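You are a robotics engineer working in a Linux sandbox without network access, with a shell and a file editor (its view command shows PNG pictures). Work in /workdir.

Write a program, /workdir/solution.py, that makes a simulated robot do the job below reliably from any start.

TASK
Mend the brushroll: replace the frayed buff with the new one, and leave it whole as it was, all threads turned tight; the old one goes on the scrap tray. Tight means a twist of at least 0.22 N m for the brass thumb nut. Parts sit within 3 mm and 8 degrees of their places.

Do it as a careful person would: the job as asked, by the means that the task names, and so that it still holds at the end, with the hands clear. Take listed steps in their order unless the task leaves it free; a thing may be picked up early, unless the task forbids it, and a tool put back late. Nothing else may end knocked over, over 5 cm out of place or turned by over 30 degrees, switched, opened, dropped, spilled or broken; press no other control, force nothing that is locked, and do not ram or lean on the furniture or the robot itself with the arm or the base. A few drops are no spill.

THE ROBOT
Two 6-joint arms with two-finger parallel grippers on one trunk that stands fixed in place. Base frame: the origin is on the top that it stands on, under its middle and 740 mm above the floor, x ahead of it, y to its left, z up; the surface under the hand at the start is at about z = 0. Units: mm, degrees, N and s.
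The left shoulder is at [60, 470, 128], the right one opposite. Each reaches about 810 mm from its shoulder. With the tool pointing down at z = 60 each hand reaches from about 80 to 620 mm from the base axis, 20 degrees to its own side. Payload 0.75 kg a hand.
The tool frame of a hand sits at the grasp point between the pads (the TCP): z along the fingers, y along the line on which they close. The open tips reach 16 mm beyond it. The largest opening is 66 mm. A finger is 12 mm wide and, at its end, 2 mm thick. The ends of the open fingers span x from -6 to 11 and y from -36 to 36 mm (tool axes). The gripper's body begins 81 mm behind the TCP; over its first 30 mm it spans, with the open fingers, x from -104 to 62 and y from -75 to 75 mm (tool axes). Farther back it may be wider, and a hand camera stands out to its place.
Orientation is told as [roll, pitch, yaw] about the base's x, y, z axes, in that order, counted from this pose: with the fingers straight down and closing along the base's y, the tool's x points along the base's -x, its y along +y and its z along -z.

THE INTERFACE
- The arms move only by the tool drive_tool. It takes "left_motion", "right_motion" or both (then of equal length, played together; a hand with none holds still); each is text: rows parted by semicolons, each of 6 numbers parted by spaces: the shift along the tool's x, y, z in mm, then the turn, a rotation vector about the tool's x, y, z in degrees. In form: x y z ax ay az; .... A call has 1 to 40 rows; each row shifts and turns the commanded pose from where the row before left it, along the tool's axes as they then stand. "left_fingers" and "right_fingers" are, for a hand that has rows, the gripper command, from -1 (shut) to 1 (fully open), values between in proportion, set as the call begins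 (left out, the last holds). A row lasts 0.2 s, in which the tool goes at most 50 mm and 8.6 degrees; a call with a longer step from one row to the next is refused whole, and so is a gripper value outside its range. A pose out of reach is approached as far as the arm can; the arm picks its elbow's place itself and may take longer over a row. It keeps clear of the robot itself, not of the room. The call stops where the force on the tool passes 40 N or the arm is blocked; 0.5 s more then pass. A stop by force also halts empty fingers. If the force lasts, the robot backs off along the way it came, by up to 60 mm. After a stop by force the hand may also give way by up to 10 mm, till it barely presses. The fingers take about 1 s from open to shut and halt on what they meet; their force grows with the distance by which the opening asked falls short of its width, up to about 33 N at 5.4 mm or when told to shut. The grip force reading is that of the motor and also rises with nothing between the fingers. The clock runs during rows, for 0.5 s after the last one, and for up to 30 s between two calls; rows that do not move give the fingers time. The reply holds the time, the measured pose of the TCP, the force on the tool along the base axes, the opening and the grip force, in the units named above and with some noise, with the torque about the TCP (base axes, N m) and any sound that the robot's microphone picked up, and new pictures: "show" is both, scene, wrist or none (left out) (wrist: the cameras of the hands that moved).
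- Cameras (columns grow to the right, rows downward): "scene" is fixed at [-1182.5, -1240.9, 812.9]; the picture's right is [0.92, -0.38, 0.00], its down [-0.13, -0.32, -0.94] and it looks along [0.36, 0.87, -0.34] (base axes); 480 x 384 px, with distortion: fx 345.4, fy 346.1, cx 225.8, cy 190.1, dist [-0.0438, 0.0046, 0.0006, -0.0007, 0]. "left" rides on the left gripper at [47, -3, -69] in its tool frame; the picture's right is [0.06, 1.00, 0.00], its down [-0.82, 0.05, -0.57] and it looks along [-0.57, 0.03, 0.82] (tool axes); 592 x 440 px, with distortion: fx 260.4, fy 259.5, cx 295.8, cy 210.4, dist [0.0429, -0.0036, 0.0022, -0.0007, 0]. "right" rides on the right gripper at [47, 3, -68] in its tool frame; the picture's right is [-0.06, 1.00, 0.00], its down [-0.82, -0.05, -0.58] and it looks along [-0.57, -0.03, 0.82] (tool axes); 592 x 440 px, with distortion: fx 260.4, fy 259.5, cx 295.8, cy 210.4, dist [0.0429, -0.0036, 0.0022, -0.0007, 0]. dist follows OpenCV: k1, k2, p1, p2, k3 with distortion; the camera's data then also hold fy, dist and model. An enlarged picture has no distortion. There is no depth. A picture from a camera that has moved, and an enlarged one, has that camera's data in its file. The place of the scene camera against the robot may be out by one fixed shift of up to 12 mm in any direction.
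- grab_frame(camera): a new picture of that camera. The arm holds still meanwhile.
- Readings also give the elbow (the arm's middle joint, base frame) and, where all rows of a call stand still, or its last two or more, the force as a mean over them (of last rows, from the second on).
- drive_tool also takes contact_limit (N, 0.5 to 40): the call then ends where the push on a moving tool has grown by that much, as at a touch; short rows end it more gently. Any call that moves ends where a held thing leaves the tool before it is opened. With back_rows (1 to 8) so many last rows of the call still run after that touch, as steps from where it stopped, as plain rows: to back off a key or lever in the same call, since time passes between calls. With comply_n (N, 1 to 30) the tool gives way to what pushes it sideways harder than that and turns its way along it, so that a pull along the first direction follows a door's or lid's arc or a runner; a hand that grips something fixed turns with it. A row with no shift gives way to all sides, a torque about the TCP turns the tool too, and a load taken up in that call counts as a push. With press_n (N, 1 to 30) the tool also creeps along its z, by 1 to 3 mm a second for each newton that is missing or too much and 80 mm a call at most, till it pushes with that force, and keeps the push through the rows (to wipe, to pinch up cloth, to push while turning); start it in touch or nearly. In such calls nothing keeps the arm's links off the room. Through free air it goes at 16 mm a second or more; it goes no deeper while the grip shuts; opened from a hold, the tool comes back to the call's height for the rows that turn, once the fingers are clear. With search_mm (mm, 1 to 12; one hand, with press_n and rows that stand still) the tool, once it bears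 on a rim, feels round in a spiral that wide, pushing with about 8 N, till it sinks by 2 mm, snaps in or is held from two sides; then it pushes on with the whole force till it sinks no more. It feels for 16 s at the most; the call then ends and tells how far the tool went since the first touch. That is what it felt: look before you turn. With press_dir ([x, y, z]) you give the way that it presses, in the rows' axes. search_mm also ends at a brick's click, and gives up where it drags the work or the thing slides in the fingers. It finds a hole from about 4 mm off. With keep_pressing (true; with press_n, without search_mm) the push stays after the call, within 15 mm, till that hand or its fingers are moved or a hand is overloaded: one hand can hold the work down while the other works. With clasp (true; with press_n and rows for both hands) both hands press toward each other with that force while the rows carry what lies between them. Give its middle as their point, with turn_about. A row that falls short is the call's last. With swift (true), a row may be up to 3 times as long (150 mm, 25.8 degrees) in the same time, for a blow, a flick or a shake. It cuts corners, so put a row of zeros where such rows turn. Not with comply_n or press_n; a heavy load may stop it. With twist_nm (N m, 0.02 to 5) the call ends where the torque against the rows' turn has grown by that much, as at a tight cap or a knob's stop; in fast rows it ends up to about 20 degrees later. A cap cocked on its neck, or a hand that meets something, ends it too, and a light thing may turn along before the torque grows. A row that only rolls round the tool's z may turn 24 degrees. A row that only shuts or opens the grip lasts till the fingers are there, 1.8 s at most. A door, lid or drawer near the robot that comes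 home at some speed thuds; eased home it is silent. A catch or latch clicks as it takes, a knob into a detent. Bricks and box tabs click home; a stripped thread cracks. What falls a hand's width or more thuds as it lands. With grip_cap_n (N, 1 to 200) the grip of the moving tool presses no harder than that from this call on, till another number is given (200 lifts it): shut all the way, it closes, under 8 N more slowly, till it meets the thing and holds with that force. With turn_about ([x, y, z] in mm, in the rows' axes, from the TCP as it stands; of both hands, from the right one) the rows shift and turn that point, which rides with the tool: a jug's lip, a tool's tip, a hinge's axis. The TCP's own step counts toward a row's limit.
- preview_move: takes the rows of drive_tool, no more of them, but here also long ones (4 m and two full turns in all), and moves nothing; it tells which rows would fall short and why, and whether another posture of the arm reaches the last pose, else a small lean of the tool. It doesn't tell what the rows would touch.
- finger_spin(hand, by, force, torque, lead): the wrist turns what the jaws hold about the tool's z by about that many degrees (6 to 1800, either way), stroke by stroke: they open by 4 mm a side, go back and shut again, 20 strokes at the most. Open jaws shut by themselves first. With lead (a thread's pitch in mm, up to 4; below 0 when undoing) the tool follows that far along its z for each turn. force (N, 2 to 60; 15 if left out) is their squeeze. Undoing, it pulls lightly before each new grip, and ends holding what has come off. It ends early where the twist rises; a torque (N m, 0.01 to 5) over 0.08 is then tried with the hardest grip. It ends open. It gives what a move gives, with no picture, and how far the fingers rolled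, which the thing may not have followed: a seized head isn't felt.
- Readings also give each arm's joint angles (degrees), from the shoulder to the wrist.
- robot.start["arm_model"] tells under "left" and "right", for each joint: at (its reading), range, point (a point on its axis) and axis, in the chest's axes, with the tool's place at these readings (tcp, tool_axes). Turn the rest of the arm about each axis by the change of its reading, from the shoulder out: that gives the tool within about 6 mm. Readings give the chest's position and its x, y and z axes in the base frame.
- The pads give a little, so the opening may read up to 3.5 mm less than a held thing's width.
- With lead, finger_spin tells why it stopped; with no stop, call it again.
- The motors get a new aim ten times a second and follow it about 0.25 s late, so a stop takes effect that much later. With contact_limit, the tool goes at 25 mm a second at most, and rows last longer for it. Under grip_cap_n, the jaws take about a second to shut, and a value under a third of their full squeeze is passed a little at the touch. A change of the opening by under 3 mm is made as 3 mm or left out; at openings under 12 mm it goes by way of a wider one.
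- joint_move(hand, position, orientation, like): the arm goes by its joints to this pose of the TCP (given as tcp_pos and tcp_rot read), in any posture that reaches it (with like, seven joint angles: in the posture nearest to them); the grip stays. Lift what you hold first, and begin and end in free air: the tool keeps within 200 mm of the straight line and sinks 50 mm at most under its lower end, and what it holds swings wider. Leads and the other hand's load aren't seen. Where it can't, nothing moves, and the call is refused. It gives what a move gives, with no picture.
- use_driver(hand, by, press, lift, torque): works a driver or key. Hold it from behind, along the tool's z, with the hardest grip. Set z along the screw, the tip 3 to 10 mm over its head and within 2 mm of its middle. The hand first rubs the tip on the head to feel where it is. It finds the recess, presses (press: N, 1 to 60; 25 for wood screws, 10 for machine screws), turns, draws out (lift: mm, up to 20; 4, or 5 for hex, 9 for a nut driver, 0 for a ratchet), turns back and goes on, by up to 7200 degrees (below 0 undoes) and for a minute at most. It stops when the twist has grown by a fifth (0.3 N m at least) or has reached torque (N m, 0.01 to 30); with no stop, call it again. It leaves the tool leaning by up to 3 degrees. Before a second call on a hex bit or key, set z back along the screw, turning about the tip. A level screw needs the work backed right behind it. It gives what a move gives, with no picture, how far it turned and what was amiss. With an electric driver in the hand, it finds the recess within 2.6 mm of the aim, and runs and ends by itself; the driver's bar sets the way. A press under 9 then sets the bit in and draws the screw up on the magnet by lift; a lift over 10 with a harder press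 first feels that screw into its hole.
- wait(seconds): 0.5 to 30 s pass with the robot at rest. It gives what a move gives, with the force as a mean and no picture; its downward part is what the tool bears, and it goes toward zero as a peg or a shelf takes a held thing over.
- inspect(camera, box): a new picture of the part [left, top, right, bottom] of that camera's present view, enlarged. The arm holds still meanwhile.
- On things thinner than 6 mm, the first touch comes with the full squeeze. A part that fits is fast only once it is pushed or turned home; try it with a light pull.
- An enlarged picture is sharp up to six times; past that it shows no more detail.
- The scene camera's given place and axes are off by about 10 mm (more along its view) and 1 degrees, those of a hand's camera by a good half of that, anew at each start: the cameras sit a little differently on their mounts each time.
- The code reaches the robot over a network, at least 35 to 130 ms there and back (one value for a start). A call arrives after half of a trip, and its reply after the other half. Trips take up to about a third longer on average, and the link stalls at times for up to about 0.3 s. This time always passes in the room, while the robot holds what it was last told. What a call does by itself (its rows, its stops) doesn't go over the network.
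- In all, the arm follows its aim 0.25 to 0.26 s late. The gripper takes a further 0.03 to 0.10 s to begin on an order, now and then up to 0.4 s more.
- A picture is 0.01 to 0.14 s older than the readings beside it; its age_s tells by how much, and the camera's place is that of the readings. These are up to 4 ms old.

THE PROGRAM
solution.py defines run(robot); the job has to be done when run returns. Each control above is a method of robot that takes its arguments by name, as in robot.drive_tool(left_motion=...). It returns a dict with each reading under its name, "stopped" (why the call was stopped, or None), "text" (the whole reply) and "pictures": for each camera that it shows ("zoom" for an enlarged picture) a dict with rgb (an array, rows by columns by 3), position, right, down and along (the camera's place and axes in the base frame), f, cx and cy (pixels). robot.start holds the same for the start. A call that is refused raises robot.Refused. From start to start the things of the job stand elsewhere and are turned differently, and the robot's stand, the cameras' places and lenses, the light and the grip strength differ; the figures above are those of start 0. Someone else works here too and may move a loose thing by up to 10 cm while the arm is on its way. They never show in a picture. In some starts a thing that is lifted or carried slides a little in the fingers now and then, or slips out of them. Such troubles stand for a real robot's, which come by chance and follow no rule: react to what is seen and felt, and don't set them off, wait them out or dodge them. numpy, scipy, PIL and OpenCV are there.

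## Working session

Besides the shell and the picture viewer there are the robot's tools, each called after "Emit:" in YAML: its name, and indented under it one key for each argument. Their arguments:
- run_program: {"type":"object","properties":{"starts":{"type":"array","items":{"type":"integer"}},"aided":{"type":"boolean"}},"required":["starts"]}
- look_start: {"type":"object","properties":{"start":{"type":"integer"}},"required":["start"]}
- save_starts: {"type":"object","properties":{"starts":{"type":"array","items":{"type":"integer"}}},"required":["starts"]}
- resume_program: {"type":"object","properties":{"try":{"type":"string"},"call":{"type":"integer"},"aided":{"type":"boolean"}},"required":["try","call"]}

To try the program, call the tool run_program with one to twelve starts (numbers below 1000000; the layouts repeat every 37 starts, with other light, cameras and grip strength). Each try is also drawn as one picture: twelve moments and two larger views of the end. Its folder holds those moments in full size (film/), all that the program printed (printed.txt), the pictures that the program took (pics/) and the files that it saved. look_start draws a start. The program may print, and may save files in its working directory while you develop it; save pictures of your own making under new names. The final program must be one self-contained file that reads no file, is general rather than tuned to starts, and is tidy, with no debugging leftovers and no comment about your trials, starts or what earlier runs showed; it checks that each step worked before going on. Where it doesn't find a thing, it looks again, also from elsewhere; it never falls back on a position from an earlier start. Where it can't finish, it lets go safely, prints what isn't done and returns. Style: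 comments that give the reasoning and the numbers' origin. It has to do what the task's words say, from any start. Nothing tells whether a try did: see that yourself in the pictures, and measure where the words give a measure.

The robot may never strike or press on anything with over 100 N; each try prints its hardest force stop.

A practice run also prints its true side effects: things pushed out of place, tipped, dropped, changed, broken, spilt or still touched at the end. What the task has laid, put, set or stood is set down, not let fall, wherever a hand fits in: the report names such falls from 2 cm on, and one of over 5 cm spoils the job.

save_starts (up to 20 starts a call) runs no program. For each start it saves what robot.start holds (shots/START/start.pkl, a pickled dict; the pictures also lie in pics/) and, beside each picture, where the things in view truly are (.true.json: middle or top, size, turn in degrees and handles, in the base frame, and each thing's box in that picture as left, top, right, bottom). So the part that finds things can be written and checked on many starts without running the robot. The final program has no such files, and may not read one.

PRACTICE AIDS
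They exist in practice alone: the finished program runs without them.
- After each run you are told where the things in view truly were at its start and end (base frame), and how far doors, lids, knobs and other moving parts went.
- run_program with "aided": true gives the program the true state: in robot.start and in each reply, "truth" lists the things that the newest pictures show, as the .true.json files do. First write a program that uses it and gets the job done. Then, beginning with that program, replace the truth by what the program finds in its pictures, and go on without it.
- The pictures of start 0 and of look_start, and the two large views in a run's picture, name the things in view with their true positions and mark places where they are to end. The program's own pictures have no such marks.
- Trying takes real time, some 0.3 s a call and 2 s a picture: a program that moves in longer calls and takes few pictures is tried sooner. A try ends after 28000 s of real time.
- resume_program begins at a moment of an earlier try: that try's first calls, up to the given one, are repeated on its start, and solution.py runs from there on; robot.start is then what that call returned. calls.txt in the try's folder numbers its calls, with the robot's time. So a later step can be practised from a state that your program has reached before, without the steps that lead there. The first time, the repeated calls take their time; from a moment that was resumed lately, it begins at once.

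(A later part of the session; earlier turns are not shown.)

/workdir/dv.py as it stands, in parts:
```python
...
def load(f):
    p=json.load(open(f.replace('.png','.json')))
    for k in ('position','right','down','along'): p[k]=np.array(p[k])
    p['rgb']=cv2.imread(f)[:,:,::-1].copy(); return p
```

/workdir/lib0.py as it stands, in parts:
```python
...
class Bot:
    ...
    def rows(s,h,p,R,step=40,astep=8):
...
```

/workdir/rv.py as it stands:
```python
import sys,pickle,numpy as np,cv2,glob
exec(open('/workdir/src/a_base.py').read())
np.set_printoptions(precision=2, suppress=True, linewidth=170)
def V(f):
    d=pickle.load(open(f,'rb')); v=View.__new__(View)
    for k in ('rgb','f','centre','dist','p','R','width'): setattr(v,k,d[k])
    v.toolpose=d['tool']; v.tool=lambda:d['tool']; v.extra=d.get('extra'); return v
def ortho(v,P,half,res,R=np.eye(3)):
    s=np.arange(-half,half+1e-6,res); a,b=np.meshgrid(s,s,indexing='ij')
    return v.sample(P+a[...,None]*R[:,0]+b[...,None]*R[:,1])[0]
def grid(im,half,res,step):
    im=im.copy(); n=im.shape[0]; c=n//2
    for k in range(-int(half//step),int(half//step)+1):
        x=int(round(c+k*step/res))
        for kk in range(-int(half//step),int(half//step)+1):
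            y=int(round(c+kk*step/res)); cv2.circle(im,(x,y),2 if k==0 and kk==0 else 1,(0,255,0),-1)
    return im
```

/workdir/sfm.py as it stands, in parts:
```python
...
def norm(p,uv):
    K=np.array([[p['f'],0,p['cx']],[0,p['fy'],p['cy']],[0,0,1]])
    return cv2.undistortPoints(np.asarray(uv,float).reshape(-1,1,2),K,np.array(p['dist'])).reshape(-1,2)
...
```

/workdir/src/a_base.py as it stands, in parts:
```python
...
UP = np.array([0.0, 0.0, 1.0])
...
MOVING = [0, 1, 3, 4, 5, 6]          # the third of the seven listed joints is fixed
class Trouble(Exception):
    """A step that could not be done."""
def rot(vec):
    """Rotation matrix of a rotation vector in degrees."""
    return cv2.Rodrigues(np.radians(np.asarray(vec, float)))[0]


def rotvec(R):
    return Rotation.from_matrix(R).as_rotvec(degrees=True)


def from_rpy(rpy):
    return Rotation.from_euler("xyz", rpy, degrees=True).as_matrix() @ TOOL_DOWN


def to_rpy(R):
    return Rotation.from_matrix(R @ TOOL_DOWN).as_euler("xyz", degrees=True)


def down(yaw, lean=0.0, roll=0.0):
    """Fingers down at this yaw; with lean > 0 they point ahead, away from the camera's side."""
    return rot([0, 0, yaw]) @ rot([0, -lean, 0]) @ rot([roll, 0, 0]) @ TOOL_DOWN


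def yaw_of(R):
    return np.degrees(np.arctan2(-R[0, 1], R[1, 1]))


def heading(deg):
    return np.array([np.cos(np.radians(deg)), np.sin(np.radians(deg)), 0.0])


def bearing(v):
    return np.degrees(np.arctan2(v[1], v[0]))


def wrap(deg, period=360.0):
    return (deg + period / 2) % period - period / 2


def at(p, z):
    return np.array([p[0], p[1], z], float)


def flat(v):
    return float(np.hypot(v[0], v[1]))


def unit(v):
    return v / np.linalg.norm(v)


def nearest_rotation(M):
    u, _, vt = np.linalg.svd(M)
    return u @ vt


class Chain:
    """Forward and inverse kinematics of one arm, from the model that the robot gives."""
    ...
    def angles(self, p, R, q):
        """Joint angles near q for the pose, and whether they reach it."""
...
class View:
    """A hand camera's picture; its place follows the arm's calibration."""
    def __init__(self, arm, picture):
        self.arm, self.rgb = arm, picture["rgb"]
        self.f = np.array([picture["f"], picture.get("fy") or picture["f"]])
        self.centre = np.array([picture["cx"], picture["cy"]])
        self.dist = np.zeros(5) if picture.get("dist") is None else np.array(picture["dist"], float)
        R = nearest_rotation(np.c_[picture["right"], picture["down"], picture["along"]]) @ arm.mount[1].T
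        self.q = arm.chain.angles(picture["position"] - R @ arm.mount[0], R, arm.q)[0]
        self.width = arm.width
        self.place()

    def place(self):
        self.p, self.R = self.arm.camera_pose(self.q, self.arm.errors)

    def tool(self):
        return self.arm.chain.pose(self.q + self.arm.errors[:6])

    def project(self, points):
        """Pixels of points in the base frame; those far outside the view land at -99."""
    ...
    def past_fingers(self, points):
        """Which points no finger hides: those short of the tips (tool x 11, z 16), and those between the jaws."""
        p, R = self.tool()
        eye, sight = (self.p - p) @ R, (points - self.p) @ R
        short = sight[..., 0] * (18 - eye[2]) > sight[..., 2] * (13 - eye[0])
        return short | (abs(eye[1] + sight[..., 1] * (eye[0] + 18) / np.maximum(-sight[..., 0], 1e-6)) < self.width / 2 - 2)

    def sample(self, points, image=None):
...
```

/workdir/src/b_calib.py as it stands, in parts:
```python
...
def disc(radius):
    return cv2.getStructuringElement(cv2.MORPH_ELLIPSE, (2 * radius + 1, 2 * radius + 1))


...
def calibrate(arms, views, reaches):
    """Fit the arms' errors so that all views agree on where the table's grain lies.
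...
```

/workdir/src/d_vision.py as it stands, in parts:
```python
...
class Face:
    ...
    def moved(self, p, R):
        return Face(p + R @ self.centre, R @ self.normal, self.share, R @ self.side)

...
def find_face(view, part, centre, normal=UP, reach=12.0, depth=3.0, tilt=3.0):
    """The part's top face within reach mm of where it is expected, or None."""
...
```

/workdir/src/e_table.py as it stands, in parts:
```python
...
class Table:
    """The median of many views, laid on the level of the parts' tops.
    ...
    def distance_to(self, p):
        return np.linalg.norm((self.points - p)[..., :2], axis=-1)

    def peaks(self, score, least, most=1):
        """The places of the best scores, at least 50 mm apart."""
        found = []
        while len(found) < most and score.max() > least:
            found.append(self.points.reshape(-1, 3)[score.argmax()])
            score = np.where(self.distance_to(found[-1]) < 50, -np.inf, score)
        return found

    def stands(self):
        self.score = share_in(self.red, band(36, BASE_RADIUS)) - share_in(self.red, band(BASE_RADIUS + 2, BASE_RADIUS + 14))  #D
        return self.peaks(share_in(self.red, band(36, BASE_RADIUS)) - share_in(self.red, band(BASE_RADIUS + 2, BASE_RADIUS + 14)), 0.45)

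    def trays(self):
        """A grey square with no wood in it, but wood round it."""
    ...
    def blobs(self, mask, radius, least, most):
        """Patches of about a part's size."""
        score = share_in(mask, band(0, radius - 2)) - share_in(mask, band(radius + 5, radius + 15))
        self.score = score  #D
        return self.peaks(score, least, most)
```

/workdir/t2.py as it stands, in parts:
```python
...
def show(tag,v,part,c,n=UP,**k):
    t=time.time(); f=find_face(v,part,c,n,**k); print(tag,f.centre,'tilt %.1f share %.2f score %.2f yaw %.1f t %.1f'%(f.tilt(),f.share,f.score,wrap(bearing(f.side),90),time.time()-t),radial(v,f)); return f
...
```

```bash
cd /workdir && cp src/c_arm.py c_arm_old.py && cat > src/c_arm.py <<'EOF'


# ---------------------------------------------------------------- one arm

STRETCH = 594.0                      # shoulder to wrist with the elbow still a little bent (links of 306 and 300 mm)
HAND = 200.0                         # wrist to TCP
OPEN = 66.0
CRUISE = 182.0                       # TCP height at which a held part passes 25 mm over the spindle
SLACK = np.array([0.3, 0.6, 0.45, 0.6, 0.5, 0.45])   # degrees by which friction typically holds each joint back


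class Arm:
    """One arm, moved and read in true (calibrated) poses."""

    def __init__(self, robot, name):
        self.robot, self.name = robot, name
        self.side = 1 if name == "left" else -1
        self.chain = Chain(robot.start["arm_model"][name], np.array(robot.start["chest position"]))
        self.shoulder = self.chain.points[1]
        self.errors = np.zeros(12)
        self.read(robot.start)
        self.aim = self.q.copy()         # the commanded joint angles; rows count from them
        self.lags = np.array([-SLACK, SLACK])   # command less reading after a move down, and up, each joint's scale
        self.load = 0.0                  # radius of what the hand holds
        picture = robot.start["pictures"][name]
        p, R = self.chain.pose(self.q)
        self.mount = (R.T @ (picture["position"] - p),
                      R.T @ nearest_rotation(np.c_[picture["right"], picture["down"], picture["along"]]))
        self.lens = View(self, picture)

    def read(self, reply):
        get = lambda key: np.array(reply[f"{self.name}_{key}"])
        self.q = self.chain.angles(get("tcp_pos"), from_rpy(get("tcp_rot")), get("joint angles")[MOVING])[0]
        self.force, self.torque, self.width = get("wrist_force"), get("torque"), float(get("width"))
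        self.reply, self.squeeze = reply, float(get("gripper_force"))  #D
        return reply

    def camera_pose(self, q, errors):
        p, R = self.chain.pose(q + errors[:6])
        return p + R @ (self.mount[0] + errors[6:9]), R @ rot(errors[9:]) @ self.mount[1]

    def pose(self, q=None):
        return self.chain.pose((self.q if q is None else q) + self.errors[:6])

    def facing(self, p):
        """The yaw at which the wrist is untwisted over p."""
        return bearing(p - self.shoulder)

    def ceiling(self, p):
        """The greatest height that the TCP reaches over p with the fingers down."""
        return np.sqrt(np.maximum(STRETCH ** 2 - ((p - self.shoulder)[..., :2] ** 2).sum(-1), 0)) + self.shoulder[2] - HAND

    def joints_for(self, p, R):
        near = self.aim + self.errors[:6]
        near[5] += self.twist(*self.pose(self.aim)) - self.twist(p, R)
        return self.chain.angles(np.asarray(p, float), R, near)[0] - self.errors[:6]

    def twist(self, p, R):
        return wrap(yaw_of(R) - self.facing(p))

    def play(self, joints, opening=None, **options):
        """Drive through these joint angles, a row each. Returns why the robot stopped short, or None."""
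        if opening is not None:
            options[f"{self.name}_fingers"] = float(np.clip(2 * opening / OPEN - 1, -1, 1))
        for first in range(0, len(joints), 40):
            rows, (p0, R0) = [], self.chain.pose(self.aim)
            for q in joints[first:first + 40]:
                p, R = self.chain.pose(q)
                rows.append(" ".join(f"{v:.4f}" for v in np.r_[R0.T @ (p - p0), rotvec(R0.T @ R)]))
                p0, R0 = p, R
            stopped = self.read(self.robot.drive_tool(**{f"{self.name}_motion": "; ".join(rows)}, **options))["stopped"]
            self.aim = np.array(self.q if stopped else q)
            if stopped:
                st(self, 'STOPPED')  #D
                return stopped
        return None

    def line(self, p, R, step, start):
        """Joint angles along the straight way to a pose; the wrist turns the way that its range allows."""
        p0, R0 = self.pose(start)
        p, twist = np.asarray(p, float), (self.twist(p0, R0), self.twist(p, R))
        lean = [rotvec(down(yaw_of(M)).T @ M) for M in (R0, R)]
        turn = abs(twist[1] - twist[0]) + 1.5 * abs(wrap(self.facing(p) - self.facing(p0))) + np.linalg.norm(lean[1] - lean[0])
        n = int(max(1, np.ceil(np.linalg.norm(p - p0) / step), np.ceil(turn / 8)))
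        joints, q = [], start + self.errors[:6]
        for share in np.arange(1, n + 1) / n:
            point = p0 + share * (p - p0)
            axes = down(self.facing(point) + np.interp(share, (0, 1), twist)) @ rot(lean[0] + share * (lean[1] - lean[0]))
            q, reached = self.chain.angles(point, axes, q)
            if not reached:
                raise Trouble(f"{point.round()} is out of the {self.name} arm's reach")
            joints.append(q - self.errors[:6])
        return joints

    def go(self, p, R, step=35.0):
        joints = self.line(p, R, step, self.aim)
        if self.play(joints + joints[-1:]):
            raise Trouble(f"the {self.name} arm was stopped on its way")

    def travel(self, p, R, height=CRUISE):
        """Up, across above everything, and down. Far out, where the arm can't be that high, it slopes."""
        start, R0 = self.pose(self.aim)
        corners = [(start, R0), (p, R)] if flat(p - start) > 15 or abs(wrap(yaw_of(R) - yaw_of(R0))) > 10 else []
        joints = [self.aim]
        for (end, axes), order in zip(corners, (1, -1)):
            top = max(height, end[2])
            span = np.sqrt(STRETCH ** 2 - (top + HAND - self.shoulder[2]) ** 2)
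            inner = self.shoulder + heading(self.facing(end)) * min(span, flat(end - self.shoulder))
            for point in [at(end, max(end[2], min(top, self.ceiling(end)))), at(inner, top)][::order]:
                joints += self.line(point, axes, 35, joints[-1])
        joints += self.line(p, R, 25, joints[-1])
        if self.play(joints[1:] + joints[-1:]):
            raise Trouble(f"the {self.name} arm was stopped on its way")

    def settle(self, p, R, within):
        """Come to rest at a pose.

        The joints stick and slip by about half a degree, so small corrections fail. The last 12 mm
        are driven again and again instead, each joint's command leading by the lag that it has shown."""
        self.go(p + 12 * UP, R)
        goal = self.joints_for(p, R)
        way = np.where(goal - self.aim > 0.05, 1, -1)
        run_up = way * np.maximum(abs(goal - self.aim), 1.5 * SLACK)
        onward, backward = ((way + 1) // 2, range(6)), ((1 - way) // 2, range(6))
        for attempt in range(12):
            self.play([goal - run_up + self.lags[backward]] * 2)
            if attempt:
                self.lags[backward] += (goal - run_up - self.q) / min(attempt, 2)
            self.play([goal - share * run_up + self.lags[onward] for share in (1, 0.7, 0.45, 0.25, 0.1, 0)])
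            self.lags[onward] += np.clip(goal - self.q, -1, 1) / min(attempt + 1, 3)
            miss = self.pose()[0] - p
            if flat(miss) < within * (1 + 0.08 * attempt) and abs(miss[2]) < 2.5:
                break
        log('  settled', attempt, miss, to_rpy(self.pose()[1]), self.lags.ravel())  #D

    def glide(self, p, R, step=5.0, push=8.0):
        """Move straight and without leaning, in steps that are corrected from the readings.

        It gives up once it has fallen behind under a force of push N. Returns the mm that it fell short."""
        way = unit(p - self.pose()[0])
        joints = self.line(p, R, step, self.q)
        change = joints[-1] - self.q
        lead = np.where(abs(change) > 0.4, np.where(change > 0, self.lags[1], self.lags[0]), self.lags.mean(0))
        for q in joints + joints[-1:] * 3:
            self.play([(self.aim + q + lead) / 2, q + lead])
            behind = (self.pose(q)[0] - self.pose()[0]) @ way
            st(self, '   glide')  #D
            if (behind > 2 and -self.force @ way > push) or (q is joints[-1] and behind < 1.5):
                break
            lead += 0.5 * np.clip(np.where(abs(q - self.q) > 0.5 * SLACK, q - self.q, 0), -1, 1)
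        return (p - self.pose()[0]) @ way

    def roll(self, degrees, rate=20.0, **options):
        """Turn the hand about its axis, anticlockwise from above, at rate degrees a row."""
        n = int(np.ceil(abs(degrees) / rate))
        return self.play([self.aim - np.eye(6)[5] * degrees * k / n for k in range(1, n + 1)], **options)

    def shut(self, force):
        self.play([self.aim], 0, grip_cap_n=force)

    def open(self, width=OPEN):
        self.play([self.aim], width)
        self.load = 0.0

    def look(self):
        return seen_by(View(self, self.robot.grab_frame(camera=self.name)["pictures"][self.name]))  #D
        return View(self, self.robot.grab_frame(camera=self.name)["pictures"][self.name])

    def zoom(self, point, size):
        """An enlarged picture of what lies within size mm of a point."""
        lens = self.lens
        lens.p, lens.R = self.camera_pose(self.q, self.errors)
        u, v = lens.project(point)
        half = max(size * lens.f[0] / max((point - lens.p) @ lens.R[:, 2], 40), 40)
        h, w = lens.rgb.shape[:2]
        box = [int(np.clip(u - half, 0, w - 60)), int(np.clip(v - half, 0, h - 60)),
               int(np.clip(u + half, 60, w)), int(np.clip(v + half, 60, h))]
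        return seen_by(View(self, self.robot.inspect(camera=self.name, box=box)["pictures"]["zoom"]))  #D
        return View(self, self.robot.inspect(camera=self.name, box=box)["pictures"]["zoom"])
EOF
python - <<'EOF'
s=open('/workdir/src/a_base.py').read()
s=s.replace('''        self.width = arm.width
        self.place()

    def place(self):
        self.p, self.R = self.arm.camera_pose(self.q, self.arm.errors)

    def tool(self):
        return self.arm.chain.pose(self.q + self.arm.errors[:6])
''','''        self.width, self.load = arm.width, arm.load
        self.p, self.R = arm.camera_pose(self.q, arm.errors)

    def tool(self):
        return self.arm.pose(self.q)
''')
s=s.replace('''        short = sight[..., 0] * (18 - eye[2]) > sight[..., 2] * (13 - eye[0])
        return short | (abs(eye[1] + sight[..., 1] * (eye[0] + 18) / np.maximum(-sight[..., 0], 1e-6)) < self.width / 2 - 2)
''','''        short = sight[..., 0] * (18 - eye[2]) > sight[..., 2] * (max(11, self.load) + 2 - eye[0])
        between = abs(eye[1] + sight[..., 1] * (eye[0] + 18) / np.maximum(-sight[..., 0], 1e-6)) < self.width / 2 - 2
        return short if self.load else short | between
''')
open('/workdir/src/a_base.py','w').write(s)
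s=open('/workdir/rv.py').read()
s=s.replace("v.toolpose=","v.load=d.get('load',0); v.toolpose=")
open('/workdir/rv.py','w').write(s)
EOF
cat > dbg.py <<'EOF'

import pickle, time, builtins, os
np.set_printoptions(precision=2, suppress=True, linewidth=190)
LOG=open('log.txt','w'); COUNT=[0,0]
def log(*a): builtins.print(*a,file=LOG,flush=True)
def v1(v): return '['+' '.join('%.1f'%x for x in v)+']'
def st(a,tag=''):
    p,R=a.pose(); log(tag,'c%d t=%.0f'%(COUNT[1],a.reply['clock']),a.name[0],v1(p),v1(to_rpy(R)),'F',v1(a.force),'Tz',a.torque[2],'w',a.width,a.squeeze,'lag',v1(a.aim-a.q),a.reply['stopped'] or '',a.reply.get('sound') or '')
def seen_by(v):
    COUNT[0]+=1; name='v%03d'%COUNT[0]; v.tag=name
    pickle.dump(dict(rgb=v.rgb,f=v.f,centre=v.centre,dist=v.dist,p=v.p,R=v.R,tool=v.tool(),width=v.width,load=v.load),open(name+'.pkl','wb'))
    return v
def resave(views):
    for v in views: pickle.dump(dict(rgb=v.rgb,f=v.f,centre=v.centre,dist=v.dist,p=v.p,R=v.R,tool=v.tool(),width=v.width,load=v.load),open(v.tag+'.pkl','wb'))
def lf(tag,v,part,f): log('  SEE',tag,v.tag,part.name,v1(f.centre),'n',f.normal,'share %.2f score %.2f side %.1f'%(f.share,getattr(f,'score',0),wrap(bearing(f.side),90)))
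KEY=('brushroll stand','buff','frayed buff','tan bristle ring','clamping flange','brass thumb nut','scrap tray')
class Spy:
    "counts calls, logs sounds and (when aided) every change of the true state"
    def __init__(s,r): s.r=r; s.start=r.start; s.Refused=r.Refused; s.last={}; s.note(r.start)
    def note(s,rep):
        for t in rep.get('truth') or []:
            if t['name'] in KEY:
                k=(t['centre'],t['yaw'],t['tilt'])
                if s.last.get(t['name'])!=k: s.last[t['name']]=k; log('      TRUE',t['name'],*k)
        for l in rep.get('text','').splitlines():
            if any(w in l.lower() for w in ('sound','heard','short','left the','microphone')): log('      TEXT c%d'%COUNT[1],l[:300])
    def __getattr__(s,n):
        def f(**k):
            COUNT[1]+=1; rep=getattr(s.r,n)(**k); s.note(rep); return rep
        return f
EOF
cat > build.py <<'EOF'
import sys,glob,re
# build.py [final | extra.py]
src=''.join(open(f).read() for f in sorted(glob.glob('/workdir/src/*.py')))
if sys.argv[1:]==['final']:
    src=''.join(l for l in src.splitlines(True) if not l.rstrip().endswith('#D'))
else:
    src+=open('/workdir/dbg.py').read()+''.join(open(f).read() for f in sys.argv[1:])
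compile(src,'solution.py','exec'); open('/workdir/solution.py','w').write(src); print(len(src.splitlines()),'lines')
EOF
cat > show.py <<'EOF'
import sys,pickle,cv2,numpy as np
# show.py out rundir cols scale n...
out,d,cols,sc=sys.argv[1],sys.argv[2],int(sys.argv[3]),float(sys.argv[4]); ims=[]
for n in sys.argv[5:]:
    dd=d
    if ':' in n: dd,n=n.split(':'); dd=d+dd
    i=pickle.load(open(f'{dd}/v{int(n):03d}.pkl','rb'))['rgb'][:,:,::-1]; i=cv2.resize(i,None,fx=sc,fy=sc,interpolation=cv2.INTER_AREA)
    cv2.putText(i,dd.split('start')[-1]+':'+n,(3,14),0,.5,(0,255,0),1); ims.append(i)
H=max(i.shape[0] for i in ims);W=max(i.shape[1] for i in ims); M=np.zeros((-(-len(ims)//cols)*H,cols*W,3),np.uint8)
for k,i in enumerate(ims): M[k//cols*H:k//cols*H+i.shape[0],k%cols*W:k%cols*W+i.shape[1]]=i
cv2.imwrite(out,M)
EOF
python - <<'EOF'
import pickle
s=pickle.load(open('/workdir/shots/1/start.pkl','rb')); print([k for k in s]); print(s['arm_model']['left']['range'], s['arm_model']['left']['axis'])
EOF
```

```text
['stopped', 'text', 'clock', 'left_tcp_pos', 'left_tcp_rot', 'left_wrist_force', 'left_torque', 'left_width', 'left_gripper_force', 'left_joint angles', 'left_elbow', 'right_tcp_pos', 'right_tcp_rot', 'right_wrist_force', 'right_torque', 'right_width', 'right_gripper_force', 'right_joint angles', 'right_elbow', 'chest position', 'chest axes', 'pictures', 'arm_model']
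[[-175.0, 175.0], [-104.0, 70.0], [0.0, 0.0], [2.0, 178.0], [-175.0, 175.0], [-105.0, 126.0], [-175.0, 175.0]] [[0.0, 0.0, -1.0], [0.803, 0.5959, 0.0], [0.0, 0.0, 0.0], [0.803, 0.5959, 0.0], [-0.5674, 0.7647, -0.3054], [0.8032, 0.5957, -0.0008], [0.0142, -0.0179, 0.9997]]
```

```bash
cd /workdir && sed -i 's/near\[5\] += self.twist(\*self.pose(self.aim)) - self.twist(p, R)/near[5] += self.twist(p, R) - self.twist(*self.pose(self.aim))/; s/self.aim - np.eye(6)\[5\] \* degrees/self.aim + np.eye(6)[5] * degrees/' src/c_arm.py && cat > src/f_job.py <<'EOF'


# ---------------------------------------------------------------- the job

# Where the left hand looks from at first (x, y, z, yaw, lean), the right one mirrored: the views
# cover the table, and differ enough in height and turn for the calibration to tell the errors apart.
SURVEY = [(300, 250, 270, 0, 0), (270, 130, 250, 0, 0), (150, 150, 260, 0, 0), (150, 250, 200, -40, -10),
          (230, 200, 190, -85, 5), (220, 130, 195, -30, 15), (200, 180, 220, 40, -12), (210, 60, 260, -110, 0)]
GRIP = 15.0                          # N: holds any of the parts and dents none


class Lost(Trouble):
    """A part is not where it was thought to be."""


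def swing(a, b):
    """The smallest rotation that takes the unit vector a to b."""
    axis = np.cross(a, b)
    return rot(axis / max(np.linalg.norm(axis), 1e-9) * np.degrees(np.arctan2(np.linalg.norm(axis), a @ b)))


class Job:
    def __init__(self, robot):
        self.arms = [Arm(robot, "left"), Arm(robot, "right")]
        self.spots = {}                  # where loose parts lie

    # ---- looking

    def park(self, arm):
        home = np.array([230, arm.side * 380, 280.0])
        if np.linalg.norm(arm.pose(arm.aim)[0] - home) > 5:
            arm.travel(home, down(0))

    def engage(self, arm):
        """One hand works at a time; the other keeps out of its way."""
        self.park(self.arms[arm.side > 0])
        return arm

    def nearest(self, *places):
        return max(self.arms, key=lambda arm: min(arm.ceiling(p) - p[2] for p in places))

    def survey(self):
        views = []
        for arm in self.arms:
            self.engage(arm)
            for x, y, z, yaw, lean in SURVEY:
                arm.go(np.array([x, arm.side * y, z]), down(arm.side * yaw, lean))
                views.append(arm.look())
        return views

    def get_bearings(self):
        views = self.survey()
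        miss, matches = calibrate(self.arms, views, (30, 8, 3))
        log('calib', miss, matches, *[a.errors for a in self.arms]); resave(views)  #D
        self.table = Table(views)
        self.axis = at(self.table.stands()[0], 0)
        self.tray = at(self.table.trays()[0], 0)
        log('stand', self.axis, 'tray', self.tray)  #D

    def crowding(self, arm, p, yaw):
        """How far (mm) the gripper would come inside a safe distance from the stand, the trunk or the leaflets."""
        ahead, left = heading(yaw), heading(yaw + 90)

        def gap(centre):
            d = centre - p
            return np.hypot(max(d @ ahead - 104, -75 - d @ ahead, 0), max(abs(d @ left) - 75, 0))

        corners = [p + 115 * ahead + side * 85 * left for side in (-1, 0, 1)]
        paper = self.table.points[self.table.paper]
        over = max(corner[0] - paper[abs(paper[:, 1] - corner[1]) < CELL, 0].min() - 20 for corner in corners)
        return max(over, 0) + max(60 - gap(np.zeros(3)), 0) + (max(45 - gap(self.axis), 0) if p[2] < 70 else 0)

    def best_yaw(self, arm, p, yaws=None):
        """Of these yaws the least twisted one that leaves the gripper room."""
        yaws = arm.facing(p) + np.arange(-150, 151, 10) if yaws is None else yaws
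        return min(yaws, key=lambda yaw: 8 * self.crowding(arm, p, yaw) + abs(wrap(yaw - arm.facing(p))))

    def hover(self, arm, point, ahead=8.0):
        """Bring the camera close over a point, with the TCP this far past it."""
        z = max(point[2] + 45, 165 if flat(point - self.axis) < 170 else 0)
        z = min(z, arm.ceiling(point) - 5)
        yaws = [yaw for yaw in arm.facing(point) + np.arange(-150, 151, 10) if arm.ceiling(point + ahead * heading(yaw)) >= z]
        yaw = self.best_yaw(arm, at(point, z), yaws)
        arm.travel(at(point, z) + ahead * heading(yaw), down(yaw))

    def sight(self, arm, part, centre, reach=25.0):
        self.hover(arm, centre)
        view = arm.zoom(centre, reach + part.width / 2)
        face = find_face(view, part, centre, reach=reach)
        lf('sight', view, part, face)  #D
        if face.share < 0.5:
            raise Lost(f"the {part.name} is not to be seen")
        return face

    def in_hand(self, arm, part):
        """The held part's top face, in the tool's frame."""
        p, R = arm.pose()
        if abs(arm.width - part.width) > 6:
            raise Lost(f"the {part.name} is not in the hand")
        guess = self.held.moved(p, R)
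        view = arm.zoom(guess.centre, 8 + part.width / 2)
        face = find_face(view, part, guess.centre, guess.normal, 10, 6, 8)
        self.held = face.moved(-R.T @ p, R.T)
        self.held.score = face.score; lf('hand', view, part, self.held)  #D
        if face.share < 0.5:
            raise Lost(f"the {part.name} sits badly in the hand")

    def find_tip(self, arm):
        tip = at(self.axis, TIP.top)
        self.hover(arm, tip, 42)
        view = arm.zoom(tip, 22)
        face = find_face(view, TIP, tip, reach=18, depth=0.1, tilt=0.1)
        lf('tip', view, TIP, face)  #D
        self.axis = at(face.centre, 0)

    # ---- handling

    def grip(self, arm, part, face, force=GRIP):
        bite = min(part.height - 3, 13)
        p = face.centre + (16 - bite) * UP
        R = down(self.best_yaw(arm, p))
        arm.travel(p + (bite + 16) * UP, R)
        arm.settle(p + (bite + 4) * UP, R, 1.3)
        if arm.glide(p, R, 6) > 4:
            raise Lost(f"the fingers met something beside the {part.name}")
        arm.shut(force)
        st(arm, 'gripped ' + part.name)  #D
        p, R = arm.pose()
        self.held, arm.load = face.moved(-R.T @ p, R.T), part.width / 2

    def rise(self, arm, by, step=8.0, push=12.0):
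        p, R = arm.pose()
        return arm.glide(p + by * UP, R, step, push)

    def placing(self, part, bottom, yaw):
        """The tool's pose that has the held part level, with its underside's middle at a point."""
        R = down(yaw) @ swing(self.held.normal, -UP)
        return bottom + part.height * UP - R @ self.held.centre, R

    def set_down(self, arm, part, spot):
        yaw = self.best_yaw(arm, spot + 20 * UP)
        arm.travel(*self.placing(part, spot + 35 * UP, yaw))
        self.in_hand(arm, part)
        arm.glide(*self.placing(part, spot - 2 * UP, yaw), 10, 5)
        st(arm, 'set down ' + part.name)  #D
        arm.open()
        self.spots[part] = spot
        self.rise(arm, 25, 13)

    def free_spot(self, arms):
        """Bare wood, well clear of everything, as near the stand as may be."""
        table = self.table
        taken = ~cv2.morphologyEx(table.wood.astype(np.uint8), cv2.MORPH_CLOSE, disc(5)).astype(bool)
        for p, radius in [(self.tray, 70)] + [(spot, 27) for spot in self.spots.values()]:
            taken |= table.distance_to(p) < radius
        room = cv2.distanceTransform((~taken).astype(np.uint8), cv2.DIST_L2, 5) * CELL
        away, (x, y) = table.distance_to(self.axis), np.moveaxis(table.points, -1, 0)[:2]
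        cost = away + 3 * np.maximum(165 - away, 0) + 8 * np.maximum(58 - room, 0) + 2 * np.maximum(x - 320, 0)
        cost += 3 * np.maximum(170 - np.hypot(x, y), 0)
        for arm in arms:
            cost += np.where(arm.ceiling(table.points) > 60, np.maximum(200 - arm.ceiling(table.points), 0), np.inf)
        cost[(room < 40) | (away < 115) | (y > 240)] = np.inf
        spots = table.peaks(-cost, -np.inf)
        if not spots:
            raise Trouble("there is no free place on the table")
        return at(spots[0], 0)

    def take_off(self, arm, part):
        self.grip(arm, part, self.sight(arm, part, at(self.axis, part.top), 12))
        self.square = bearing(arm.pose()[1] @ self.held.side)
        if self.rise(arm, TIP.top + 6 - part.seat, 5) > 5:
            raise Trouble(f"the {part.name} is stuck")

    def put_on(self, arm, part):
        self.find_tip(arm)
        self.in_hand(arm, part)
        tip = at(self.axis, TIP.top)
        yaw = self.best_yaw(arm, tip, self.square - bearing(self.placing(part, tip, 0)[1] @ self.held.side) + np.arange(0, 360, 90))
        arm.go(*self.placing(part, tip + 18 * UP, yaw))
        arm.settle(*self.placing(part, tip + 4 * UP, yaw), 0.9)
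        short = arm.glide(*self.placing(part, at(tip, part.seat), yaw))
        st(arm, 'put on %s short %.1f' % (part.name, short))  #D
        arm.look()  #D
        arm.open()
        self.spots.pop(part, None)
        self.rise(arm, 25, 13)

    def unscrew(self, arm):
        face = self.sight(arm, NUT, at(self.axis, NUT.top))
        self.axis = at(face.centre, 0)
        self.grip(arm, NUT, face, 25)
        arm.roll(150 - arm.aim[5])
        for stroke in range(8):
            arm.open(46)
            arm.roll(-300, 23)
            arm.shut(25)
            arm.roll(300)
            st(arm, 'stroke')  #D
        arm.load = 17
        self.held.centre[2] -= 7
        self.rise(arm, 16, 4, 6)

    def screw_on(self, arm):
        self.find_tip(arm)
        self.in_hand(arm, NUT)
        tip = at(self.axis, TIP.top)
        yaw = self.best_yaw(arm, tip)
        arm.go(*self.placing(NUT, tip + 18 * UP, yaw))
        arm.settle(*self.placing(NUT, tip + 2 * UP, yaw), 0.5)
        short = arm.glide(*self.placing(NUT, at(tip, 120), yaw), 3, 5)
        st(arm, 'nut on, short %.1f' % short)  #D
        arm.look()  #D

    def work(self):
        self.get_bearings()
        self.spots[NEW] = at(min(self.table.blobs(self.table.white, 27, 0.7, 4), key=lambda p: flat(p - self.axis)), 0)
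        arm = self.engage(self.nearest(self.axis))
        self.unscrew(arm)
        self.set_down(arm, NUT, self.free_spot([arm]))
        for part in (FLANGE, RING):
            self.take_off(arm, part)
            self.set_down(arm, part, self.free_spot([arm]))
        self.take_off(arm, OLD)
        self.set_down(arm, OLD, self.tray + 2 * UP if arm.ceiling(self.tray) > 70 else self.free_spot(self.arms))
        for part in (NEW, RING, FLANGE, NUT):
            if arm.ceiling(self.spots[part]) < 70:
                other = self.engage(self.nearest(self.spots[part]))
                self.grip(other, part, self.sight(other, part, self.spots[part] + part.height * UP))
                self.set_down(other, part, self.free_spot(self.arms))
                self.engage(arm)
            self.grip(arm, part, self.sight(arm, part, self.spots[part] + part.height * UP))
            self.rise(arm, 20, 10)
            self.screw_on(arm) if part is NUT else self.put_on(arm, part)


def run(robot):
    robot = Spy(robot)  #D
    Job(robot).work()
EOF
python build.py
```

```text
947 lines
```

Emit:
run_program:
  starts: [4,8]
  aided: true

```text
start 4: the program crashed; ended at 29 s after 18 calls; force stops 0; side effects: none; picture: runs/014_start4/film.png
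truly, at the start (base frame, mm): brushroll stand middle [193.0, -90.0, 65.0], turned -89.0 degrees; black bristle ring middle [193.0, -90.0, 40.0], turned -89.0 degrees; black bristle ring middle [193.0, -90.0, 58.0], turned -89.0 degrees; buff middle [159.0, 35.0, 9.0], turned -81.0 degrees; tan bristle ring middle [193.0, -90.0, 94.0], turned -89.0 degrees; clamping flange middle [193.0, -90.0, 109.0], turned -89.0 degrees; brass thumb nut middle [193.0, -90.0, 124.0], turned -89.0 degrees; frayed buff middle [193.0, -90.0, 76.0], turned -89.0 degrees; scrap tray middle [367.0, -98.0, 12.0], turned -93.0 degrees; fir cut-out middle [259.0, 457.0, 59.0], turned -87.0 degrees; forest cut-out middle [346.0, 432.0, 58.0], turned -87.0 degrees; shortbread middle [371.0, -468.0, 10.0], turned -2.0 degrees; flameless candle middle [351.0, 603.0, 23.0], turned -87.0 degrees; forest scene leaflet middle [503.0, 641.0, 133.0], turned -87.0 degrees; slotted scene base middle [220.0, 625.0, 15.0], turned -87.0 degrees; gift box leaflet middle [558.0, -302.0, 133.0], turned 93.0 degrees
truly, at the end (base frame, mm): brushroll stand middle [193.0, -90.0, 65.0], turned -89.0 degrees; black bristle ring middle [193.0, -90.0, 40.0], turned -89.0 degrees; black bristle ring middle [193.0, -90.0, 58.0], turned -89.0 degrees; buff middle [159.0, 35.0, 9.0], turned -81.0 degrees; tan bristle ring middle [193.0, -90.0, 94.0], turned -89.0 degrees; clamping flange middle [193.0, -90.0, 109.0], turned -89.0 degrees; brass thumb nut middle [193.0, -90.0, 124.0], turned -89.0 degrees; frayed buff middle [193.0, -90.0, 76.0], turned -89.0 degrees; scrap tray middle [367.0, -98.0, 12.0], turned -93.0 degrees; shortbread middle [371.0, -468.0, 10.0], turned -2.0 degrees; brushroll leaflet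 middle [543.0, 200.0, 133.0], turned -83.0 degrees; gift box leaflet middle [558.0, -302.0, 133.0], turned 93.0 degrees
Traceback (most recent call last):
  File "solution.py", line 917, in run
    Job(robot).work()
    ~~~~~~~~~~~~~~~^^
  File "solution.py", line 894, in work
    self.get_bearings()
    ~~~~~~~~~~~~~~~~~^^
  File "solution.py", line 731, in get_bearings
    views = self.survey()
  File "solution.py", line 724, in survey
    self.engage(arm)
    ~~~~~~~~~~~^^^^^
  File "solution.py", line 715, in engage
    self.park(self.arms[arm.side > 0])
    ~~~~~~~~~^^^^^^^^^^^^^^^^^^^^^^^^^
  File "solution.py", line 711, in park
    arm.travel(home, down(0))
    ~~~~~~~~~~^^^^^^^^^^^^^^^
  File "solution.py", line 398, in travel
    if self.play(joints[1:] + joints[-1:]):
       ~~~~~~~~~^^^^^^^^^^^^^^^^^^^^^^^^^^
  File "solution.py", line 357, in play
    stopped = self.read(self.robot.drive_tool(**{f"{self.name}_motion": "; ".join(rows)}, **options))["stopped"]
                        ~~~~~~~~~~~~~~~~~~~~~^^^^^^^^^^^^^^^^^^^^^^^^^^^^^^^^^^^^^^^^^^^^^^^^^^^^^^^
  File "solution.py", line 946, in f
    COUNT[1]+=1; rep=getattr(s.r,n)(**k); s.note(rep); return rep
                     ~~~~~~~~~~~~~~^^^^^
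Refused: row 19 steps farther than a row can; nothing moved

start 8: the program crashed; ended at 26 s after 18 calls; force stops 0; side effects: none; picture: runs/014_start8/film.png
truly, at the start (base frame, mm): brushroll stand middle [261.0, 62.0, 65.0], turned -11.0 degrees; black bristle ring middle [261.0, 62.0, 40.0], turned -11.0 degrees; black bristle ring middle [261.0, 62.0, 58.0], turned -11.0 degrees; buff middle [170.0, 107.0, 9.0], turned -38.0 degrees; tan bristle ring middle [261.0, 62.0, 94.0], turned -11.0 degrees; clamping flange middle [261.0, 62.0, 109.0], turned -11.0 degrees; brass thumb nut middle [261.0, 62.0, 124.0], turned -11.0 degrees; frayed buff middle [261.0, 62.0, 76.0], turned -11.0 degrees; scrap tray middle [242.0, -286.0, 12.0], turned -176.0 degrees; brushroll leaflet middle [522.0, 124.0, 133.0], turned -88.0 degrees; moose cut-out middle [230.0, 405.0, 41.0], turned -92.0 degrees; gift box leaflet middle [543.0, -330.0, 133.0], turned 88.0 degrees; forest cut-out middle [401.0, 421.0, 58.0], turned -92.0 degrees; fir cut-out middle [317.0, 454.0, 59.0], turned -92.0 degrees; shortbread middle [341.0, -477.0, 10.0], turned -7.0 degrees; green gift box right front ear middle [684.0, -105.0, 2.0], turned to -0.0 degrees (shut 90.0, open 0.0)
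truly, at the end (base frame, mm): brushroll stand middle [261.0, 62.0, 65.0], turned -11.0 degrees; black bristle ring middle [261.0, 62.0, 40.0], turned -11.0 degrees; black bristle ring middle [261.0, 62.0, 58.0], turned -11.0 degrees; buff middle [170.0, 107.0, 9.0], turned -38.0 degrees; tan bristle ring middle [261.0, 62.0, 94.0], turned -11.0 degrees; clamping flange middle [261.0, 62.0, 109.0], turned -11.0 degrees; brass thumb nut middle [261.0, 62.0, 124.0], turned -11.0 degrees; frayed buff middle [261.0, 62.0, 76.0], turned -11.0 degrees; scrap tray middle [242.0, -286.0, 12.0], turned -176.0 degrees; shortbread middle [341.0, -477.0, 10.0], turned -7.0 degrees; brushroll leaflet middle [522.0, 124.0, 133.0], turned -88.0 degrees; gift box leaflet middle [543.0, -330.0, 133.0], turned 88.0 degrees; moose cut-out middle [230.0, 405.0, 41.0], turned -92.0 degrees
truly, parts that move: green gift box right front ear turns from 90 (shut) to 0 (open) degrees: -0 at the start, -0 to -0 on the way, -0 at the end
Traceback (most recent call last):
  File "solution.py", line 917, in run
    Job(robot).work()
    ~~~~~~~~~~~~~~~^^
  File "solution.py", line 894, in work
    self.get_bearings()
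    ~~~~~~~~~~~~~~~~~^^
  File "solution.py", line 731, in get_bearings
    views = self.survey()
  File "solution.py", line 724, in survey
    self.engage(arm)
    ~~~~~~~~~~~^^^^^
  File "solution.py", line 715, in engage
    self.park(self.arms[arm.side > 0])
    ~~~~~~~~~^^^^^^^^^^^^^^^^^^^^^^^^^
  File "solution.py", line 711, in park
    arm.travel(home, down(0))
    ~~~~~~~~~~^^^^^^^^^^^^^^^
  File "solution.py", line 398, in travel
    if self.play(joints[1:] + joints[-1:]):
       ~~~~~~~~~^^^^^^^^^^^^^^^^^^^^^^^^^^
  File "solution.py", line 357, in play
    stopped = self.read(self.robot.drive_tool(**{f"{self.name}_motion": "; ".join(rows)}, **options))["stopped"]
                        ~~~~~~~~~~~~~~~~~~~~~^^^^^^^^^^^^^^^^^^^^^^^^^^^^^^^^^^^^^^^^^^^^^^^^^^^^^^^
  File "solution.py", line 946, in f
    COUNT[1]+=1; rep=getattr(s.r,n)(**k); s.note(rep); return rep
                     ~~~~~~~~~~~~~~^^^^^
Refused: row 19 steps farther than a row can; nothing moved
```

```bash
cd /workdir && python - <<'EOF'
s=open('src/c_arm.py').read()
a=s.index('    def play('); b=s.index('    def line(')
s=s[:a]+'''    def rows(self, start, end):
        """Rows from one posture to another, each with the posture at its end; halved till the robot allows them."""
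        (p0, R0), (p, R) = self.chain.pose(start), self.chain.pose(end)
        row = np.r_[R0.T @ (p - p0), rotvec(R0.T @ R)]
        if np.linalg.norm(row[:3]) < 49 and np.linalg.norm(row[3:]) < (8.5 if abs(row[:5]).max() > 0.05 else 23.9):
            return [(" ".join(f"{v:.4f}" for v in row), end)]
        return self.rows(start, (start + end) / 2) + self.rows((start + end) / 2, end)

    def play(self, joints, opening=None, **options):
        """Drive through these postures. Returns why the robot stopped short, or None."""
        if opening is not None:
            options[f"{self.name}_fingers"] = float(np.clip(2 * opening / OPEN - 1, -1, 1))
        rows = [row for start, end in zip([self.aim] + joints, joints) for row in self.rows(start, end)]
        for first in range(0, len(rows), 40):
            texts, ends = zip(*rows[first:first + 40])
            stopped = self.read(self.robot.drive_tool(**{f"{self.name}_motion": "; ".join(texts)}, **options))["stopped"]
            self.aim = np.array(self.q if stopped else ends[-1])
            if stopped:
                st(self, 'STOPPED')  #D
                return stopped
        return None

'''+s[b:]
s=s.replace("1.5 * abs(wrap(self.facing(p)","abs(wrap(self.facing(p)")
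open('src/c_arm.py','w').write(s)
EOF
python build.py
cat > t6.py <<'EOF'
import pickle,os
os.chdir('/tmp'); exec(open('/workdir/solution.py').read())
class R: start=pickle.load(open('/workdir/shots/1/start.pkl','rb'))
for n in ('left','right'):
    a=Arm(R,n); print(a.rows(a.aim,a.aim+np.eye(6)[5]*23))
EOF
python t6.py
```

```text
952 lines
[('0.0037 0.0194 -0.0000 -0.0186 -0.0001 -23.0000', array([ 53.42,  27.49,  44.72,   0.09, 109.1 ,  76.1 ]))]
[('0.0072 -0.0186 -0.0000 0.0184 -0.0000 23.0000', array([49.67,  3.13, 80.06,  0.06, 98.04, 72.24]))]
```

```bash
cd /workdir && sed -i 's/near\[5\] += self.twist(p, R) - self.twist(\*self.pose(self.aim))/near[5] += self.side * (self.twist(p, R) - self.twist(*self.pose(self.aim)))/; s/self.aim + np.eye(6)\[5\] \* degrees/self.aim + np.eye(6)[5] * self.side * degrees/' src/c_arm.py && sed -i 's/150 - arm.aim\[5\]/150 - arm.side * arm.aim[5]/' src/f_job.py && cat >> dbg.py <<'EOF'
def guarded(f):
    def g(robot):
        try: f(robot)
        except Exception as e:
            import traceback; log(traceback.format_exc()); builtins.print('CRASH',repr(e))
    return g
EOF
sed -i 's/^    src+=open(.\/workdir\/dbg.py.).read()+\(.*\)$/    src+=open("\/workdir\/dbg.py").read()+\1+"\\nrun=guarded(run)\\n"/' build.py && python build.py && tail -2 solution.py
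```

```text
960 lines

run=guarded(run)
```

Emit:
run_program:
  starts: [4]
  aided: true

```text
start 4: the program ran to its end; ended at 276 s after 164 calls; force stops 0; side effects: roll felt worn is still touched; picture: runs/015_start4/film.png
truly, at the start (base frame, mm): brushroll stand middle [193.0, -90.0, 65.0], turned -89.0 degrees; black bristle ring middle [193.0, -90.0, 40.0], turned -89.0 degrees; black bristle ring middle [193.0, -90.0, 58.0], turned -89.0 degrees; buff middle [159.0, 35.0, 9.0], turned -81.0 degrees; tan bristle ring middle [193.0, -90.0, 94.0], turned -89.0 degrees; clamping flange middle [193.0, -90.0, 109.0], turned -89.0 degrees; brass thumb nut middle [193.0, -90.0, 124.0], turned -89.0 degrees; frayed buff middle [193.0, -90.0, 76.0], turned -89.0 degrees; scrap tray middle [367.0, -98.0, 12.0], turned -93.0 degrees; fir cut-out middle [259.0, 457.0, 59.0], turned -87.0 degrees; forest cut-out middle [346.0, 432.0, 58.0], turned -87.0 degrees; shortbread middle [371.0, -468.0, 10.0], turned -2.0 degrees; flameless candle middle [351.0, 603.0, 23.0], turned -87.0 degrees; forest scene leaflet middle [503.0, 641.0, 133.0], turned -87.0 degrees; slotted scene base middle [220.0, 625.0, 15.0], turned -87.0 degrees; gift box leaflet middle [558.0, -302.0, 133.0], turned 93.0 degrees
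truly, at the end (base frame, mm): brushroll stand middle [192.0, -92.0, 65.0], turned -88.0 degrees; black bristle ring middle [192.0, -92.0, 40.0], turned -88.0 degrees; black bristle ring middle [192.0, -92.0, 58.0], turned -88.0 degrees; buff middle [159.0, 35.0, 9.0], turned -81.0 degrees; tan bristle ring middle [93.0, -218.0, 9.0], turned -86.0 degrees; clamping flange middle [219.0, -253.0, 6.0], turned -116.0 degrees; brass thumb nut middle [301.0, -212.0, 10.0], turned 120.0 degrees; frayed buff middle [192.0, -92.0, 90.0], turned -87.0 degrees; scrap tray middle [367.0, -98.0, 12.0], turned -93.0 degrees; fir cut-out middle [259.0, 457.0, 59.0], turned -87.0 degrees; moose cut-out middle [178.0, 400.0, 41.0], turned -87.0 degrees; forest cut-out middle [346.0, 432.0, 58.0], turned -87.0 degrees; slotted scene base middle [220.0, 625.0, 15.0], turned -87.0 degrees; brushroll leaflet middle [543.0, 200.0, 133.0], turned -83.0 degrees; forest scene leaflet middle [503.0, 641.0, 133.0], turned -87.0 degrees; shortbread middle [371.0, -468.0, 10.0], turned -2.0 degrees
CRASH Trouble('the frayed buff is stuck')
```

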